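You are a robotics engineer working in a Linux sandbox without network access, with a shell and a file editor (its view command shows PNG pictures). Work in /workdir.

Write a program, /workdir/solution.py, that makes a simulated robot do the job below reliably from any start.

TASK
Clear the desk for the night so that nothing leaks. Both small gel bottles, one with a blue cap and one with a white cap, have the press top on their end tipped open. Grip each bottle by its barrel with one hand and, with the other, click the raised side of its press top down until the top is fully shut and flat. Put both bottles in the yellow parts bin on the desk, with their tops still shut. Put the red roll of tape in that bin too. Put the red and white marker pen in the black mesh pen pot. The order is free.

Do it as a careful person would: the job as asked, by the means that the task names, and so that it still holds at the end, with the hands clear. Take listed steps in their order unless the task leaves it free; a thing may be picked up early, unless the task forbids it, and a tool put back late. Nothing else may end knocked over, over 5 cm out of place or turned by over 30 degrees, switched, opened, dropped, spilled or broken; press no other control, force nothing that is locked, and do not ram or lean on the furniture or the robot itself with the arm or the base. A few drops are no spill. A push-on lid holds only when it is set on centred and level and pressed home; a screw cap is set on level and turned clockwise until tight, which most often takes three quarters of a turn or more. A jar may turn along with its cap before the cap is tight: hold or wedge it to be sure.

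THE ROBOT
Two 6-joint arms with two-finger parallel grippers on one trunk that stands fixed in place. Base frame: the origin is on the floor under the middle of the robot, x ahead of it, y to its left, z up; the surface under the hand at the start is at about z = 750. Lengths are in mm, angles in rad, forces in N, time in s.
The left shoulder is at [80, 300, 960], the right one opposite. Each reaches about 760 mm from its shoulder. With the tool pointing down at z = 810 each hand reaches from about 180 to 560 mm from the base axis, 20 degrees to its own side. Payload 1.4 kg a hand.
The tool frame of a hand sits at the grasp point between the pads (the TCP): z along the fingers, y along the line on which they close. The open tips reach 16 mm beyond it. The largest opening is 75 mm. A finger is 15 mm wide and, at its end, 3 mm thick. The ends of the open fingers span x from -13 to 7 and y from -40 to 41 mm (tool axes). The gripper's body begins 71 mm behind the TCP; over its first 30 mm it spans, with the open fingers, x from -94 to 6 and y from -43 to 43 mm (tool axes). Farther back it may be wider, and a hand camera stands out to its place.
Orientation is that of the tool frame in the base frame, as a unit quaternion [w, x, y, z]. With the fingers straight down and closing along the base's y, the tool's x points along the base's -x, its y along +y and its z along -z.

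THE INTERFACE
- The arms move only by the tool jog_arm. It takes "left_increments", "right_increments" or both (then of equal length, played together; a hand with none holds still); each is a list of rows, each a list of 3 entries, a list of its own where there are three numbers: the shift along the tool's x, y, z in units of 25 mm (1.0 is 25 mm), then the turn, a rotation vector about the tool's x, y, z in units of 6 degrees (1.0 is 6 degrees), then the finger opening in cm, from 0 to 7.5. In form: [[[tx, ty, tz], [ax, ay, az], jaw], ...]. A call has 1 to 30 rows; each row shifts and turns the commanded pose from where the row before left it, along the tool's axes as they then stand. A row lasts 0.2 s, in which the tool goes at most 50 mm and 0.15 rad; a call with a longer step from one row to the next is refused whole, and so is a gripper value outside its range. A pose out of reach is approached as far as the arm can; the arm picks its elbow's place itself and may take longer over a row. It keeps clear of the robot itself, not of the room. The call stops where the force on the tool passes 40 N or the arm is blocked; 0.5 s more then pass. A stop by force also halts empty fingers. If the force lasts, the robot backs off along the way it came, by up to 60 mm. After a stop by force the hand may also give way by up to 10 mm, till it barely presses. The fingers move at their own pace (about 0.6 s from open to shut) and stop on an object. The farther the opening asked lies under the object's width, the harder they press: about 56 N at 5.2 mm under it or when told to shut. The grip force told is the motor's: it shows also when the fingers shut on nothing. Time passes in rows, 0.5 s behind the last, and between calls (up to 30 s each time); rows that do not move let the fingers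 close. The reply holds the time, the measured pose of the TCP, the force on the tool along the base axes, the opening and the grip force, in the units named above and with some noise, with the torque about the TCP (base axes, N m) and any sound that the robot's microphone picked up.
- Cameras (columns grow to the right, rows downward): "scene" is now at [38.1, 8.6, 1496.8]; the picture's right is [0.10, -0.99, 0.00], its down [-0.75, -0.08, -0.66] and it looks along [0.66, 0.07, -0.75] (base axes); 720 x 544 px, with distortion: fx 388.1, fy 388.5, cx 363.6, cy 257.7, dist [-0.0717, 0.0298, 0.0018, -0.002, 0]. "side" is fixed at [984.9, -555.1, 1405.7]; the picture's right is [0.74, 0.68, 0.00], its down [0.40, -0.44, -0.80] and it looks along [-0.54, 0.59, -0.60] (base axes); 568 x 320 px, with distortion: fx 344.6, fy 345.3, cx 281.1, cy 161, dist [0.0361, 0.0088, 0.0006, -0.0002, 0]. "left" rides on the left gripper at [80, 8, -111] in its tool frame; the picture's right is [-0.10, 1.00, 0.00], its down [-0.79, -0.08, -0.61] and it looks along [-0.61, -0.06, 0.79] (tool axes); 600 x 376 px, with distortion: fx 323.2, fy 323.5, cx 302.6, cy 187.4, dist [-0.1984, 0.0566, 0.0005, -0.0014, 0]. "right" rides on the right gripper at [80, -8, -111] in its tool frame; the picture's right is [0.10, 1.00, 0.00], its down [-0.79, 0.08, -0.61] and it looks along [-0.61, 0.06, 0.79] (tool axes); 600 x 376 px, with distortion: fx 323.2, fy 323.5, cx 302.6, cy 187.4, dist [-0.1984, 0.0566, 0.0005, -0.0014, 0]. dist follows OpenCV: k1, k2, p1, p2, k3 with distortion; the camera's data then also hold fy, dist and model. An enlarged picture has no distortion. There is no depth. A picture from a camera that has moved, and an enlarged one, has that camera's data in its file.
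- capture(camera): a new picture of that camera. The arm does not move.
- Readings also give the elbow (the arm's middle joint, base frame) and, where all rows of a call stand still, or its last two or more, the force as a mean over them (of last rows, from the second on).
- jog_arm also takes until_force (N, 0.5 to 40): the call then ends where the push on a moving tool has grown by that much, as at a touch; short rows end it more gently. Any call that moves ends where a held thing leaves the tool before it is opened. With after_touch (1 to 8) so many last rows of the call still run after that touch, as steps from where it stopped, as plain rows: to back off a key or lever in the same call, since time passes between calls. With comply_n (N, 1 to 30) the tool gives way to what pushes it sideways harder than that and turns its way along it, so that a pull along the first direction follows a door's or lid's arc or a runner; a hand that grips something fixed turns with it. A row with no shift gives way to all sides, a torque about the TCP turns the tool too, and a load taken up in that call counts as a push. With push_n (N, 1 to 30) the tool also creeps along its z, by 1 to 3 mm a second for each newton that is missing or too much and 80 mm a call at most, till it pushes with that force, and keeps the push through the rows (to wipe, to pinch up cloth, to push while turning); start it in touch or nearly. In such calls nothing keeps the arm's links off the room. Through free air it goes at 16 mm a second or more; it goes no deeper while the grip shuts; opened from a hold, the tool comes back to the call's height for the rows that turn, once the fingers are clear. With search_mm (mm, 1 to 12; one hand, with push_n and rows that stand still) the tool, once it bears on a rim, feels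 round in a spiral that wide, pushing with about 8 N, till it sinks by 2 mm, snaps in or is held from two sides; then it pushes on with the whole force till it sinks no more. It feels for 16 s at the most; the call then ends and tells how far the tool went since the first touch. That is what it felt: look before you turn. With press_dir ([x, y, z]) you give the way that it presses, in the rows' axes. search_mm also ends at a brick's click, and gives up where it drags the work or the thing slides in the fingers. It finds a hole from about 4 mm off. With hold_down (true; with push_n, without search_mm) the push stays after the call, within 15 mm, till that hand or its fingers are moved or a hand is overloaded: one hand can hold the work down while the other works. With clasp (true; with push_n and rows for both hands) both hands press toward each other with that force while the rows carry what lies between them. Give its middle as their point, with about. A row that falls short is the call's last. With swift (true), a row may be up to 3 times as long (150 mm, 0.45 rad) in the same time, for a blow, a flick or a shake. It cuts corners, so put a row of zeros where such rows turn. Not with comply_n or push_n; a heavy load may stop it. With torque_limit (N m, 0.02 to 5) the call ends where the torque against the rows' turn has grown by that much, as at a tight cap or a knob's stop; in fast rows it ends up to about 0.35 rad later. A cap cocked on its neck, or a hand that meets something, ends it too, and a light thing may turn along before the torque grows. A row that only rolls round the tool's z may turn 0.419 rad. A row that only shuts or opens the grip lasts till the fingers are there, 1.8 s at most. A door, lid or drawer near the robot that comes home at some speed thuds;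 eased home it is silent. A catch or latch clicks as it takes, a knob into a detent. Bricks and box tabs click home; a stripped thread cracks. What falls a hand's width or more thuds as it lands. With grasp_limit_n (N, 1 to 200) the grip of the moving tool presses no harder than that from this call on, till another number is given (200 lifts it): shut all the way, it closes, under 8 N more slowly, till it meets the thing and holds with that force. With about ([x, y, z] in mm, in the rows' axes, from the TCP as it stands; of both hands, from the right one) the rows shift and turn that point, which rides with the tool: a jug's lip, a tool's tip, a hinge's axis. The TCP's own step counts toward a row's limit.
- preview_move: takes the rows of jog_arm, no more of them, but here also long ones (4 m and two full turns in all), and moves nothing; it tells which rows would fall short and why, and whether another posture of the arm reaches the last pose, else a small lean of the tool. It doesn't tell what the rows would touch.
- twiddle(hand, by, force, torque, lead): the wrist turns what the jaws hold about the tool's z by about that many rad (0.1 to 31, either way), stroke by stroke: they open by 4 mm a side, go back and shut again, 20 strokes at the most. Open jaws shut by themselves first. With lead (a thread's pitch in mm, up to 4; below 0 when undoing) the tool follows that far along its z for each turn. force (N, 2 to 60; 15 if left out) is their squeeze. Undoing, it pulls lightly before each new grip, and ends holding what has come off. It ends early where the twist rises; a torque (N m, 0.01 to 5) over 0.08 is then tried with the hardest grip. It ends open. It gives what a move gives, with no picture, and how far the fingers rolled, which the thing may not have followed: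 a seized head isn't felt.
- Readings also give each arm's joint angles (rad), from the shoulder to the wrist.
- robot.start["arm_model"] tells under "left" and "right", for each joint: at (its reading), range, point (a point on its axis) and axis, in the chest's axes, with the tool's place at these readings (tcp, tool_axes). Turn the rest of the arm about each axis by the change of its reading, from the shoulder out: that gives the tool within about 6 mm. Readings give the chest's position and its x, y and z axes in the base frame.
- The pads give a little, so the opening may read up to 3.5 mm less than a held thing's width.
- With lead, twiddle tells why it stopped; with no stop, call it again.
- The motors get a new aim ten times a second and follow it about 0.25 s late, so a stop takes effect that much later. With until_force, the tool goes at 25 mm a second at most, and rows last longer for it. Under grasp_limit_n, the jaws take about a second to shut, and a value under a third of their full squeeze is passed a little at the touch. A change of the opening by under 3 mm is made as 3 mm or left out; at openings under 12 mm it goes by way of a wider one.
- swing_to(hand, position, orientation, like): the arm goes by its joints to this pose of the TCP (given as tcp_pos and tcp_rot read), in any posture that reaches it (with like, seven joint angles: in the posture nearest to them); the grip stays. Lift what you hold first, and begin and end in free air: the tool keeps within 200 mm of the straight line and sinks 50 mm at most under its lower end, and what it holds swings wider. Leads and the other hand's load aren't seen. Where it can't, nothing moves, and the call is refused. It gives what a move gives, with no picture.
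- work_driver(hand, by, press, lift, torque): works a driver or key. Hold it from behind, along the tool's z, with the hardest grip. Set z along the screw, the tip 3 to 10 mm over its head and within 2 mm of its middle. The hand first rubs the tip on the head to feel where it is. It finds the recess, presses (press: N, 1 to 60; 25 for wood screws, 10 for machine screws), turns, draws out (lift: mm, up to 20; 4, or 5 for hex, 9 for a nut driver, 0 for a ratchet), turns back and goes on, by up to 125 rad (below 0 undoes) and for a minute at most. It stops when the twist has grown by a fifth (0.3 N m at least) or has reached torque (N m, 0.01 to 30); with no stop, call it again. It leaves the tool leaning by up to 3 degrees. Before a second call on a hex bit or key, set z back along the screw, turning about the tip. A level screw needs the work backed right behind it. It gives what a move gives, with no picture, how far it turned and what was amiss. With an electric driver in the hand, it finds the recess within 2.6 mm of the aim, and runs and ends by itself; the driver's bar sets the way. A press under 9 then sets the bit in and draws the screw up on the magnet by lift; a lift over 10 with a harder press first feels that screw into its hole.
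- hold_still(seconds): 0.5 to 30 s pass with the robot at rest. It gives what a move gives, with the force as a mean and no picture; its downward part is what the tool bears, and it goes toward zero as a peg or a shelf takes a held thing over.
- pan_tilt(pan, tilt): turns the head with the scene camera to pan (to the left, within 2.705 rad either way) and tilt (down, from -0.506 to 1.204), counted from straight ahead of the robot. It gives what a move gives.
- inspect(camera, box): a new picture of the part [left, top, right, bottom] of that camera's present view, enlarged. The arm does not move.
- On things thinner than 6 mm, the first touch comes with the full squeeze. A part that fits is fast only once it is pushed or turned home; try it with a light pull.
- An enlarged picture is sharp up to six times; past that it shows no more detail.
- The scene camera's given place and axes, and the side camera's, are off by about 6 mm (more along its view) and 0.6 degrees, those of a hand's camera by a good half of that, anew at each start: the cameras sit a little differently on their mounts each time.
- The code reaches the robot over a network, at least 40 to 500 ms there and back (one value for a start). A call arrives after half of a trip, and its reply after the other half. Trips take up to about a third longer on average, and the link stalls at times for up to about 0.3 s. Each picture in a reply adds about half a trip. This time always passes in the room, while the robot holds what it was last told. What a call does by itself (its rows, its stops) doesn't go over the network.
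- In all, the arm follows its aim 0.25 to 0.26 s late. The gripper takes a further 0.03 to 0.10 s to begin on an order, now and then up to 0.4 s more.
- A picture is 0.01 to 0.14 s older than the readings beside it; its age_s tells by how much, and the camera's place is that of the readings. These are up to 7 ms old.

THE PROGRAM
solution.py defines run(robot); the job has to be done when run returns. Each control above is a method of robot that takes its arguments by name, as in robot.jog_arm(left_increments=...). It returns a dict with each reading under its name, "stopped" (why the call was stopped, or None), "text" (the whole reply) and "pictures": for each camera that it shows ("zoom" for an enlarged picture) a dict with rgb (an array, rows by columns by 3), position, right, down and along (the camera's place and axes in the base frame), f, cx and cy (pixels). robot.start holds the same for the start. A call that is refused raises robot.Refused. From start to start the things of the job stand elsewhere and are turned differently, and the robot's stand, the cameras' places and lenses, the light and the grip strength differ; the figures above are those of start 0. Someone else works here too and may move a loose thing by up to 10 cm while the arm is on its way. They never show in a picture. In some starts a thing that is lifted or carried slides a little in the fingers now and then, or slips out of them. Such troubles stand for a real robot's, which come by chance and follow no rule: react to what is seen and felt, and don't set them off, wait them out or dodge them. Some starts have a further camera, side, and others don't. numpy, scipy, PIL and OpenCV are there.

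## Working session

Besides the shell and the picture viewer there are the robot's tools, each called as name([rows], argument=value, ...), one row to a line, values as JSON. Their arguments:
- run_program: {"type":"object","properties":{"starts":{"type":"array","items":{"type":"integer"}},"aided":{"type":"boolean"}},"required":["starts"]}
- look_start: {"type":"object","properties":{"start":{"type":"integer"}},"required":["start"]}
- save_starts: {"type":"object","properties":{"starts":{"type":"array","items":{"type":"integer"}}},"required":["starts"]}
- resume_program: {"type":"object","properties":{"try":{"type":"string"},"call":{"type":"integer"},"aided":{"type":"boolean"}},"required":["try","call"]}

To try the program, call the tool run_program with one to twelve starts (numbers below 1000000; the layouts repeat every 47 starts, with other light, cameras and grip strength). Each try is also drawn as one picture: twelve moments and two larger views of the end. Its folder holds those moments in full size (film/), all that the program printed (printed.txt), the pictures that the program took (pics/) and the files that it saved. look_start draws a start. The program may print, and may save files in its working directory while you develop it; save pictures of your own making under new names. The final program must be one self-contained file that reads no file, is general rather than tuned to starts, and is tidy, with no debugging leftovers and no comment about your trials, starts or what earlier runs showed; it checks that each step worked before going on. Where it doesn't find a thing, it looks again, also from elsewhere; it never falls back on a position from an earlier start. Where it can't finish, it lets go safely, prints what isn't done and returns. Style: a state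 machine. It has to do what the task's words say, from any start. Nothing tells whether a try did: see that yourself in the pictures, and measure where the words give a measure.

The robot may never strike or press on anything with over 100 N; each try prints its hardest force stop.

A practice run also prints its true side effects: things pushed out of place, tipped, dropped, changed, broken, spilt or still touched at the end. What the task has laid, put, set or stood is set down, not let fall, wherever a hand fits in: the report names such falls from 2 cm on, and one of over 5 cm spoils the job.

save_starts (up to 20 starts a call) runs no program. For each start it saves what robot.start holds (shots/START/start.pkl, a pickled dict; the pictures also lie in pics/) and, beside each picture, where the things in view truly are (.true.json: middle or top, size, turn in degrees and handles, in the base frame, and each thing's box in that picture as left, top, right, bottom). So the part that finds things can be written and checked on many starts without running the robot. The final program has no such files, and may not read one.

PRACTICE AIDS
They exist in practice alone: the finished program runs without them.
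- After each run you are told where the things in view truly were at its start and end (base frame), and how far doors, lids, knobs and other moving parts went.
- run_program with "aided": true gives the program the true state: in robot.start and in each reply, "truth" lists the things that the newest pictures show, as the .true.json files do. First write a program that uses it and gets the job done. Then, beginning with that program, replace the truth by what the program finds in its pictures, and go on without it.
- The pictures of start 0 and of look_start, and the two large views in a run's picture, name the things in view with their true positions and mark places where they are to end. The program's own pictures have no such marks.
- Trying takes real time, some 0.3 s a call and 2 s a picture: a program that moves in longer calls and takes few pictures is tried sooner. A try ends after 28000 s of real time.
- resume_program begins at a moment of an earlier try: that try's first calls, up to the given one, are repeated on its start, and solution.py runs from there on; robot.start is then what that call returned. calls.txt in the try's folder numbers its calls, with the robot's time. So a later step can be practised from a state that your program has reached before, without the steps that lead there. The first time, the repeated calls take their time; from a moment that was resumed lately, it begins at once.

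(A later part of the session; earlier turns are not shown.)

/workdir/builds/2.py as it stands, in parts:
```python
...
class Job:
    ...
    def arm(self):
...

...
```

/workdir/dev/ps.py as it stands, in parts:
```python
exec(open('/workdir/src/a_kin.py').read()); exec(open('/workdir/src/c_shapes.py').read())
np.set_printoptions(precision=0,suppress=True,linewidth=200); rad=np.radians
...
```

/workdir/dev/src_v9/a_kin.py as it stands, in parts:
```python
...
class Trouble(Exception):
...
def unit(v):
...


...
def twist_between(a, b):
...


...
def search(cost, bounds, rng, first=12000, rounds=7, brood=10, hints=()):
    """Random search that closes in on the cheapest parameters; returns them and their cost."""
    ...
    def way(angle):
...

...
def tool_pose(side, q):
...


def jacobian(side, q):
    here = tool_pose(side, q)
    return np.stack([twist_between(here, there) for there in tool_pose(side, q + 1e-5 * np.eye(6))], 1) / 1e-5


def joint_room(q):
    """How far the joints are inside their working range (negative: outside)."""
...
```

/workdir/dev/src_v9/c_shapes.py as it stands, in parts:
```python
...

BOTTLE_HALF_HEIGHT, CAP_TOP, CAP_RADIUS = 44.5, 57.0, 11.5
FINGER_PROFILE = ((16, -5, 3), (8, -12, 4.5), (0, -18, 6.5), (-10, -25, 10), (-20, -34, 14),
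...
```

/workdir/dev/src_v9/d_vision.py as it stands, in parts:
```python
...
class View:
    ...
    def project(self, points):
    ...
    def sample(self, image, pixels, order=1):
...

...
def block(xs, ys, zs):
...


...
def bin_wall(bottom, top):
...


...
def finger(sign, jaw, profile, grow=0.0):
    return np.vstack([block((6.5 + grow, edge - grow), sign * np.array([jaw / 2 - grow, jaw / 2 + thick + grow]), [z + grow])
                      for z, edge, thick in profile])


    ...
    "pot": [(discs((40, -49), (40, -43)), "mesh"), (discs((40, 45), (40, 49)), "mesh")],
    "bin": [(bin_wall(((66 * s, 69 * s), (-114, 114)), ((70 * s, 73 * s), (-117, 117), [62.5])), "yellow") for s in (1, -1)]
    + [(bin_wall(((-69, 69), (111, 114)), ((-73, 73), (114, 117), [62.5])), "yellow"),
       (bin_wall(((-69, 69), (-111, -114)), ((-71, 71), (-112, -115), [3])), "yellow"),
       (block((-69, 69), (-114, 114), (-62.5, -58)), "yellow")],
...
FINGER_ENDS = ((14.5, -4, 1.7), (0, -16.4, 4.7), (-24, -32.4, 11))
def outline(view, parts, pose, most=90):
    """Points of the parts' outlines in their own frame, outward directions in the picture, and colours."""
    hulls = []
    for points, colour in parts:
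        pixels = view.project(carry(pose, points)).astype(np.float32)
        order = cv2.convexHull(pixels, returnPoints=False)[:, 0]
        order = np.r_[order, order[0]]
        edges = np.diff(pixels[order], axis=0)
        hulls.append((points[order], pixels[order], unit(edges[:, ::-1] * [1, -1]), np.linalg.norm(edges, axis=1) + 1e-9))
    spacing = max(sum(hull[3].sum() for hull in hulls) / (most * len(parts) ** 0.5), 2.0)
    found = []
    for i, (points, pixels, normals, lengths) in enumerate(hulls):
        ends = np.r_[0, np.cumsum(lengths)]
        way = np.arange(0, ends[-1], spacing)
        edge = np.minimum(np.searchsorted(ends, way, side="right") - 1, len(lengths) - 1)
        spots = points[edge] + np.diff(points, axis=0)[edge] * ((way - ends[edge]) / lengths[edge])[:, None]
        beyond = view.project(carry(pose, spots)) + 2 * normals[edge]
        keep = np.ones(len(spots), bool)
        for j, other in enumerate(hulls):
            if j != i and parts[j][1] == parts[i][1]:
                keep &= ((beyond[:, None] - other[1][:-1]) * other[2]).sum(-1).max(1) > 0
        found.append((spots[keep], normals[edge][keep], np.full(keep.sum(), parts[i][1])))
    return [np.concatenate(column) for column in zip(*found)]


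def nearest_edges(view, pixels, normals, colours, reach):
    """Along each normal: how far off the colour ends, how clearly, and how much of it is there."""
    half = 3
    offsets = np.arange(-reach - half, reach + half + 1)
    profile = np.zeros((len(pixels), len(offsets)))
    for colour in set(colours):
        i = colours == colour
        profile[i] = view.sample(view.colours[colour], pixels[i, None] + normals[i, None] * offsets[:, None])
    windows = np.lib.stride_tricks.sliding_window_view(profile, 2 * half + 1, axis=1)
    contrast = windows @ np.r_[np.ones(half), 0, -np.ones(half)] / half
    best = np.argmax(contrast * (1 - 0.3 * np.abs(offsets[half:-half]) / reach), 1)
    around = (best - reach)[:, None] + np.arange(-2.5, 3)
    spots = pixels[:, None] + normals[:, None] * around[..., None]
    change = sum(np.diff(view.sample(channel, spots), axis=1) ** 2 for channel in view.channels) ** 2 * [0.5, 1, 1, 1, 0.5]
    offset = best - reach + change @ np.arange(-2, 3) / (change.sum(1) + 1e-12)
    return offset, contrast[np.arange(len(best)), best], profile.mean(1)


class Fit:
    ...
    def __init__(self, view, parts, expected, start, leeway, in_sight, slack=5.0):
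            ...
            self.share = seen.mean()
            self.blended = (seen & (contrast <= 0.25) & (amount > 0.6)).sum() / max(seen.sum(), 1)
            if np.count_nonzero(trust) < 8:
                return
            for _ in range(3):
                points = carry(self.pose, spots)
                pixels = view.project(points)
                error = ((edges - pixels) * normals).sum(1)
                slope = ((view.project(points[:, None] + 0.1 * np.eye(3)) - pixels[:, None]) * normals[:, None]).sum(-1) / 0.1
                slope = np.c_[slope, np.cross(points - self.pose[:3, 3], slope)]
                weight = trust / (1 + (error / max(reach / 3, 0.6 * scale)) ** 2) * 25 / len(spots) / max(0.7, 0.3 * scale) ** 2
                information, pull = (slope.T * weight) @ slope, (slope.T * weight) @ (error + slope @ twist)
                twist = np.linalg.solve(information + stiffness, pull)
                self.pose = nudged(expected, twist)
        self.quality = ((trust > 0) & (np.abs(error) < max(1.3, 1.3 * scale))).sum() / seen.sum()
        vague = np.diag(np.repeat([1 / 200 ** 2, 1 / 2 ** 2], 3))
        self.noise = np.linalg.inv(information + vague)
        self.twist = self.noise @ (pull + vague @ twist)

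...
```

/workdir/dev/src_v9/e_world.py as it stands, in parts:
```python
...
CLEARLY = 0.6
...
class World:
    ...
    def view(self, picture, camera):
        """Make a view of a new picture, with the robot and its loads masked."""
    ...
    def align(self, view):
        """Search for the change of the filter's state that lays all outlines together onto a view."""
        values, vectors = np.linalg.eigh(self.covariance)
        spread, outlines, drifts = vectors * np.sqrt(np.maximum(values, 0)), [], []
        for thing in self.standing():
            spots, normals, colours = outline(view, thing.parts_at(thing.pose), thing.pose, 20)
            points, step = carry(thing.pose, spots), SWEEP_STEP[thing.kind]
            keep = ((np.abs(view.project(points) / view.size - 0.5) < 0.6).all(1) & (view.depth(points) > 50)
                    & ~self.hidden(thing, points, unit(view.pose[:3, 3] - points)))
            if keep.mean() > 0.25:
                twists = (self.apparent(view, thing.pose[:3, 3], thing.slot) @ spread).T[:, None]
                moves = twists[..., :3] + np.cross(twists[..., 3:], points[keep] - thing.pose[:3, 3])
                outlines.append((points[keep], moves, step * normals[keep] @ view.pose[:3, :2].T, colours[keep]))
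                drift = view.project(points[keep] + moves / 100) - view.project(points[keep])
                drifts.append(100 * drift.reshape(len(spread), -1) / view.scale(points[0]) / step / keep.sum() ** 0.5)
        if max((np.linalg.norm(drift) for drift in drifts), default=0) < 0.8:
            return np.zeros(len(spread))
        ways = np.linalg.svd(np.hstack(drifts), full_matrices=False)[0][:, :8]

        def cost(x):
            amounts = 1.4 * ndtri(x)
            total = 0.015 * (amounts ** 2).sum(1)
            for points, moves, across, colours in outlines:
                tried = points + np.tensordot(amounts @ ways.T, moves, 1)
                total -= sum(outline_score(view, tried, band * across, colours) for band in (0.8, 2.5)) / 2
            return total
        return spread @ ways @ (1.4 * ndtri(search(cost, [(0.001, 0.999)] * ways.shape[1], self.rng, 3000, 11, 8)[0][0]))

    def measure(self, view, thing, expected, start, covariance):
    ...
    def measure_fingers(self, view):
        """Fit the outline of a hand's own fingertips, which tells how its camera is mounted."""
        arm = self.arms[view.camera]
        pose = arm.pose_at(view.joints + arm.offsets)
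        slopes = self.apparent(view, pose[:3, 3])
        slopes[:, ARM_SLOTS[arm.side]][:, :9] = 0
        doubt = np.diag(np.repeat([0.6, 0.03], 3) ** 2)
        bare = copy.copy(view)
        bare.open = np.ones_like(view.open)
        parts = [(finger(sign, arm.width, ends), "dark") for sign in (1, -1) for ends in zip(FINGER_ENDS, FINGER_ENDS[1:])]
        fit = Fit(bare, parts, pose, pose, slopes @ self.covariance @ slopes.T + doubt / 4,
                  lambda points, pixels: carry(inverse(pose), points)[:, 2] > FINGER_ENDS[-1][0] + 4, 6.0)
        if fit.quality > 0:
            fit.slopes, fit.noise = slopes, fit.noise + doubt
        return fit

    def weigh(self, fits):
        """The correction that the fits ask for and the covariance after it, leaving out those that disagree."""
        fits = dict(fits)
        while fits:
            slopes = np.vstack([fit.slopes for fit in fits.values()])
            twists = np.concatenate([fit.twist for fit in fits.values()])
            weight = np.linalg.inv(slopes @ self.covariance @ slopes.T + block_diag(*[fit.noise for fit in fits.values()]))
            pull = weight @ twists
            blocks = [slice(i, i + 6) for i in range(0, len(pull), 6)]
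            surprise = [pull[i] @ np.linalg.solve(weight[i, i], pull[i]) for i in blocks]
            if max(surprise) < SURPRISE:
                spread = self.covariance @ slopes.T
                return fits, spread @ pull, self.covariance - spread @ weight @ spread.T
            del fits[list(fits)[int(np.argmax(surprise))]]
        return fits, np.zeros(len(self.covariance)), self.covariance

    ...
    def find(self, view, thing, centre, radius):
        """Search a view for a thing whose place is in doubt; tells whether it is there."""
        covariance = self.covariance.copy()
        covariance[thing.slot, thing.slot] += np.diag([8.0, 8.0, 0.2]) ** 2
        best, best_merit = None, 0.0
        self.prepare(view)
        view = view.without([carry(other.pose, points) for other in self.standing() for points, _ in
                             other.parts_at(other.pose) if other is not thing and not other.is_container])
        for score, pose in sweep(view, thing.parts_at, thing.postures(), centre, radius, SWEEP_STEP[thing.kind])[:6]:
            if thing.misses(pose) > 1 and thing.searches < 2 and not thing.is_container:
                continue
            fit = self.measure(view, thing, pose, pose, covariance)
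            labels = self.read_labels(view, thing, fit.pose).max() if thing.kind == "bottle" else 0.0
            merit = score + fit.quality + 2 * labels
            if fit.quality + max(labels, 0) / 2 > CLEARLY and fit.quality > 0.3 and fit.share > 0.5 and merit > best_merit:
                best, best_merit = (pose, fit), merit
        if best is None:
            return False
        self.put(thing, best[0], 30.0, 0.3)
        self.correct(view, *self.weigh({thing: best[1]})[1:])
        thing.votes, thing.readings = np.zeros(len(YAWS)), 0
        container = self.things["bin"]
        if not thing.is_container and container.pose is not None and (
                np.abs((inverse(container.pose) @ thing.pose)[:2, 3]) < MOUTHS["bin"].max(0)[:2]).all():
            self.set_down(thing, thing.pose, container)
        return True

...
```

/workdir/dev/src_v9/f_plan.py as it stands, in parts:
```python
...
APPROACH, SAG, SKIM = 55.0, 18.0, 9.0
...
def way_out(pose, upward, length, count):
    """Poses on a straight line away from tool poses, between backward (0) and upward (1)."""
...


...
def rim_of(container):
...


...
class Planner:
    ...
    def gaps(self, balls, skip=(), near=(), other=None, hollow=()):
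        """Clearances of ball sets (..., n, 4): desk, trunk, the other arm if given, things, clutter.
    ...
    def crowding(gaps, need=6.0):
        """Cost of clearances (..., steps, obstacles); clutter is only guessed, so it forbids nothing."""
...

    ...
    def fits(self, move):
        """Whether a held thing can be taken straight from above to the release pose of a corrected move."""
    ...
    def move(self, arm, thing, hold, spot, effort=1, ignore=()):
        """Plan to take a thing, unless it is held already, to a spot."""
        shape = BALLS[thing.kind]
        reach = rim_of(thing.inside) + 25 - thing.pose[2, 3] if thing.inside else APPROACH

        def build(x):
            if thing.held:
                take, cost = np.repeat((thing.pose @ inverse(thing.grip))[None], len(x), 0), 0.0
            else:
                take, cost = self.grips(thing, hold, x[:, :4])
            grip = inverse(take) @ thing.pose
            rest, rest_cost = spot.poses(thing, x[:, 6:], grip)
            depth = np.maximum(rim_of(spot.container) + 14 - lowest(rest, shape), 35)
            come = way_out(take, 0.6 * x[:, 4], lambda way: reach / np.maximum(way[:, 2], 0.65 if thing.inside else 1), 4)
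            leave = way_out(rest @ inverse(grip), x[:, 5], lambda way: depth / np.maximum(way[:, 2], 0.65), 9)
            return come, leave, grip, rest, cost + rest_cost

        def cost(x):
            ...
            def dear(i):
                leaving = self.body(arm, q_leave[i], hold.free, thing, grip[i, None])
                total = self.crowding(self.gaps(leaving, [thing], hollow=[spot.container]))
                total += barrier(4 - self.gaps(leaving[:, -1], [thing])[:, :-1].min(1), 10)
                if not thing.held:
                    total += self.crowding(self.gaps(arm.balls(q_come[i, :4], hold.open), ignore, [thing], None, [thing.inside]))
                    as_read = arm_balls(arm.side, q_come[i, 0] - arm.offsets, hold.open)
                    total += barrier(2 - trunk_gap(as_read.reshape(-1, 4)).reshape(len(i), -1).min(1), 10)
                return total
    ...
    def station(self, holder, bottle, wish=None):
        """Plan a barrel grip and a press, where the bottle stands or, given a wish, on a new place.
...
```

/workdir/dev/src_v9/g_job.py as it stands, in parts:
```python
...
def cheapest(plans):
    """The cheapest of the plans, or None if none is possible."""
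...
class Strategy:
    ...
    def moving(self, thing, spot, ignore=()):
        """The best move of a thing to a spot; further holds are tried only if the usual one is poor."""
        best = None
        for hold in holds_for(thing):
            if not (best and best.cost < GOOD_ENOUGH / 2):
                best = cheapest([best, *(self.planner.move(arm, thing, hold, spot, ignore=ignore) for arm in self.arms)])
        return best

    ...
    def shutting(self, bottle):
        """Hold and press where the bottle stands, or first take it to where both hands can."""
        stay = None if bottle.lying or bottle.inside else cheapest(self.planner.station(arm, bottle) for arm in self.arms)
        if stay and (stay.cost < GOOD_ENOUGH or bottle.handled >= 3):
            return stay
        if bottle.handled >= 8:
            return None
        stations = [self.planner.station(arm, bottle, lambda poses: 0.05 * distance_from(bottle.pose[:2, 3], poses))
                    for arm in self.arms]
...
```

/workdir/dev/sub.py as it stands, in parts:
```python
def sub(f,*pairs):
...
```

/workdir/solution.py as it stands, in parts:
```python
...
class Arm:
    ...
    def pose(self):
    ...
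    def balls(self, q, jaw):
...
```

```bash
cd /workdir; export OMP_NUM_THREADS=1; python3 - <<'E'
exec(open('/workdir/dev/sub.py').read())
sub('c_shapes.py', "BOTTLE_HALF_HEIGHT, CAP_TOP, CAP_RADIUS = 44.5, 57.0, 11.5", "CAP_TOP, CAP_RADIUS = 57.0, 11.5")
sub('a_kin.py', """def jacobian(side, q):
    here = tool_pose(side, q)
    return np.stack([twist_between(here, there) for there in tool_pose(side, q + 1e-5 * np.eye(6))], 1) / 1e-5


""", "")
sub('d_vision.py',
"""    return np.vstack([block((6.5 + grow, edge - grow), sign * np.array([jaw / 2 - grow, jaw / 2 + thick + grow]), [z + grow])
                      for z, edge, thick in profile])""",
"""    return np.vstack([block((6.5 + grow, edge - grow), sign * (jaw / 2 + np.array([-grow, thick + grow])), [z + grow])
                      for z, edge, thick in profile])""",
"""    "bin": [(bin_wall(((66 * s, 69 * s), (-114, 114)), ((70 * s, 73 * s), (-117, 117), [62.5])), "yellow") for s in (1, -1)]
""",
"""    "bin": [(bin_wall(((66 * s, 69 * s), (-114, 114)), ((70 * s, 73 * s), (-117, 117), [62.5])), "yellow")
            for s in (1, -1)]
""",
"""        hulls.append((points[order], pixels[order], unit(edges[:, ::-1] * [1, -1]), np.linalg.norm(edges, axis=1) + 1e-9))
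""",
"""        lengths = np.linalg.norm(edges, axis=1) + 1e-9
        hulls.append((points[order], pixels[order], unit(edges[:, ::-1] * [1, -1]), lengths))
""",
"""    change = sum(np.diff(view.sample(channel, spots), axis=1) ** 2 for channel in view.channels) ** 2 * [0.5, 1, 1, 1, 0.5]
""",
"""    change = sum(np.diff(view.sample(channel, spots), axis=1) ** 2 for channel in view.channels) ** 2
    change = change * [0.5, 1, 1, 1, 0.5]
""",
"""                slope = ((view.project(points[:, None] + 0.1 * np.eye(3)) - pixels[:, None]) * normals[:, None]).sum(-1) / 0.1
""",
"""                drift = view.project(points[:, None] + 0.1 * np.eye(3)) - pixels[:, None]
                slope = (drift * normals[:, None]).sum(-1) / 0.1
""",
"""                weight = trust / (1 + (error / max(reach / 3, 0.6 * scale)) ** 2) * 25 / len(spots) / max(0.7, 0.3 * scale) ** 2
""",
"""                weight = trust / (1 + (error / max(reach / 3, 0.6 * scale)) ** 2)
                weight = weight * 25 / len(spots) / max(0.7, 0.3 * scale) ** 2
""")
sub('e_world.py',
"""        return spread @ ways @ (1.4 * ndtri(search(cost, [(0.001, 0.999)] * ways.shape[1], self.rng, 3000, 11, 8)[0][0]))
""",
"""        best = search(cost, [(0.001, 0.999)] * ways.shape[1], self.rng, 3000, 11, 8)[0][0]
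        return spread @ ways @ (1.4 * ndtri(best))
""",
"""        parts = [(finger(sign, arm.width, ends), "dark") for sign in (1, -1) for ends in zip(FINGER_ENDS, FINGER_ENDS[1:])]
""",
"""        parts = [(finger(sign, arm.width, ends), "dark")
                 for sign in (1, -1) for ends in zip(FINGER_ENDS, FINGER_ENDS[1:])]
""",
"""            weight = np.linalg.inv(slopes @ self.covariance @ slopes.T + block_diag(*[fit.noise for fit in fits.values()]))
""",
"""            noise = block_diag(*[fit.noise for fit in fits.values()])
            weight = np.linalg.inv(slopes @ self.covariance @ slopes.T + noise)
""",
"""            if fit.quality + max(labels, 0) / 2 > CLEARLY and fit.quality > 0.3 and fit.share > 0.5 and merit > best_merit:
""",
"""            clear = fit.quality + max(labels, 0) / 2 > CLEARLY and fit.quality > 0.3 and fit.share > 0.5
            if clear and merit > best_merit:
""")
sub('f_plan.py',
"""            come = way_out(take, 0.6 * x[:, 4], lambda way: reach / np.maximum(way[:, 2], 0.65 if thing.inside else 1), 4)
""",
"""            come = way_out(take, 0.6 * x[:, 4], lambda way: reach / np.maximum(way[:, 2], least_rise), 4)
""",
"""        reach = rim_of(thing.inside) + 25 - thing.pose[2, 3] if thing.inside else APPROACH
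""",
"""        reach, least_rise = (rim_of(thing.inside) + 25 - thing.pose[2, 3], 0.65) if thing.inside else (APPROACH, 1)
""",
"""                    total += self.crowding(self.gaps(arm.balls(q_come[i, :4], hold.open), ignore, [thing], None, [thing.inside]))
""",
"""                    coming = arm.balls(q_come[i, :4], hold.open)
                    total += self.crowding(self.gaps(coming, ignore, [thing], hollow=[thing.inside]))
""")
sub('g_job.py',
"""                best = cheapest([best, *(self.planner.move(arm, thing, hold, spot, ignore=ignore) for arm in self.arms)])
""",
"""                moves = [self.planner.move(arm, thing, hold, spot, ignore=ignore) for arm in self.arms]
                best = cheapest([best, *moves])
""",
"""        stay = None if bottle.lying or bottle.inside else cheapest(self.planner.station(arm, bottle) for arm in self.arms)
""",
"""        stands_free = not (bottle.lying or bottle.inside)
        stay = cheapest(self.planner.station(arm, bottle) for arm in self.arms if stands_free)
""")
E
./mk.sh final; python3 dev/names.py solution.py; cat dev/hook.py | head -60; ./mk.sh
```

```text
built builds/12.py
undefined: set()
unknown attributes: {'_replace', 'start', 'stop', 'pan_tilt', 'inspect', 'jog_arm', 'capture', 'Refused', 'swing_to'}
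unused: ['run']
long lines: []


# ======== dev hook (never part of the final program)
import pickle as _pk, time as _tm, traceback as _tb
_TRUE={'blue bottle':'hand gel bottle','white bottle':'nearly empty gel bottle','tape':'insulating tape','marker':'marker pen','pot':'pen pot','bin':'parts bin'}
np.set_printoptions(precision=1,suppress=True,linewidth=220)
def _pack(rep):
    rep=dict(rep)
    if rep.get('pictures'): rep['pictures']={k:{**p,'rgb':None} for k,p in rep['pictures'].items()}
    return rep
class _Rec:
    def __init__(s,robot):
        s._r=robot; s.start=robot.start; s.Refused=robot.Refused; s.truth={}; s.clock=0; s.n=0; s.pics=0
        s.f=None if type(robot).__name__=='Replay' else open('rec.pkl','wb'); s.note('start',{},robot.start)
    def note(s,name,kw,rep):
        if isinstance(rep,dict):
            t=rep.get('truth') or {}
            s.truth.update(t if isinstance(t,dict) else {x['name']:x for x in t}); s.clock=rep.get('clock',s.clock); s.pics+=bool(rep.get('pictures'))
            if 'heard' in rep.get('text',''): print('      [%d] %s'%(s.n,rep['text'][rep['text'].index('heard'):][:40].split('\n')[0]))
            if rep.get('stopped'): print('      [%d] stopped: %s'%(s.n,rep['stopped']))
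            rep=_pack(rep) if s.f else rep
        if s.f: _pk.dump((name,kw,rep),s.f); s.f.flush()
    def __getattr__(s,name):
        f=getattr(s._r,name)
        def call(**kw):
            s.n+=1
            try: rep=f(**kw)
            except s.Refused as e: print('      [%d] refused %s: %s'%(s.n,name,str(e)[:100])); s.note(name,kw,str(e)); raise
            s.note(name,kw,rep); return rep
        return call
def _errs(job):
    out=[]; tr=job.robot.truth
    for k,t in job.world.things.items():
        x=tr.get(_TRUE[k])
        if t.pose is None: out.append(k[:2]+':?')
        elif x and not t.held:
            d=t.pose[:3,3]-x['centre']; e='%s:%.0f,%.0f'%(k[:2],d[0],d[1])
            if t.lying: e+=',lying'
            if abs(d[2])>3: e+=',z%.0f'%d[2]
            if t.kind in('bottle','marker','bin') and not t.inside: e+='/%.0f'%np.degrees(wrap(yaw_of(t.pose)-np.radians(x['yaw'])))
            if t.kind=='bottle' and not t.shut: e+='(%.2f)'%t.certainty()
            out.append(e)
    return ' '.join(out)
def _wrap(name):
    f=getattr(Job,name)
    def g(self):
        n0,t0=self.robot.n,_tm.process_time()
        try: return f(self)
        finally:
            p=self.plan; s=''
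            if name=='choose':
                if p: s='%s %s %s cost %.0f at %s'%(type(p).__name__,p.arm.side+' '+p.hold.name,p.thing.name,p.cost,p.thing.pose[:2,3])+(' -> %s %s'%(type(p.spot).__name__,p.rest[:3,3]) if isinstance(p,Move) else ' -> %s'%p.track[-1][:2,3] if isinstance(p,Slide) else '')
            else: s=_errs(self)+(' w%.1f'%p.arm.width if p else '')
            print('[%d-%d t%.0f cpu%.0f] %s %s'%(n0,self.robot.n,self.robot.clock,_tm.process_time()-t0,name,s),flush=True)
    g.__name__=name; setattr(Job,name,g)
for _n in 'survey calibrate settle search read_labels choose review approach grip transport set_down slide press let_go recover finish confirm'.split():
    if hasattr(Job,_n): _wrap(_n)
_run=run
_log=[]
def print(*a,**k):
built builds/13.py
```

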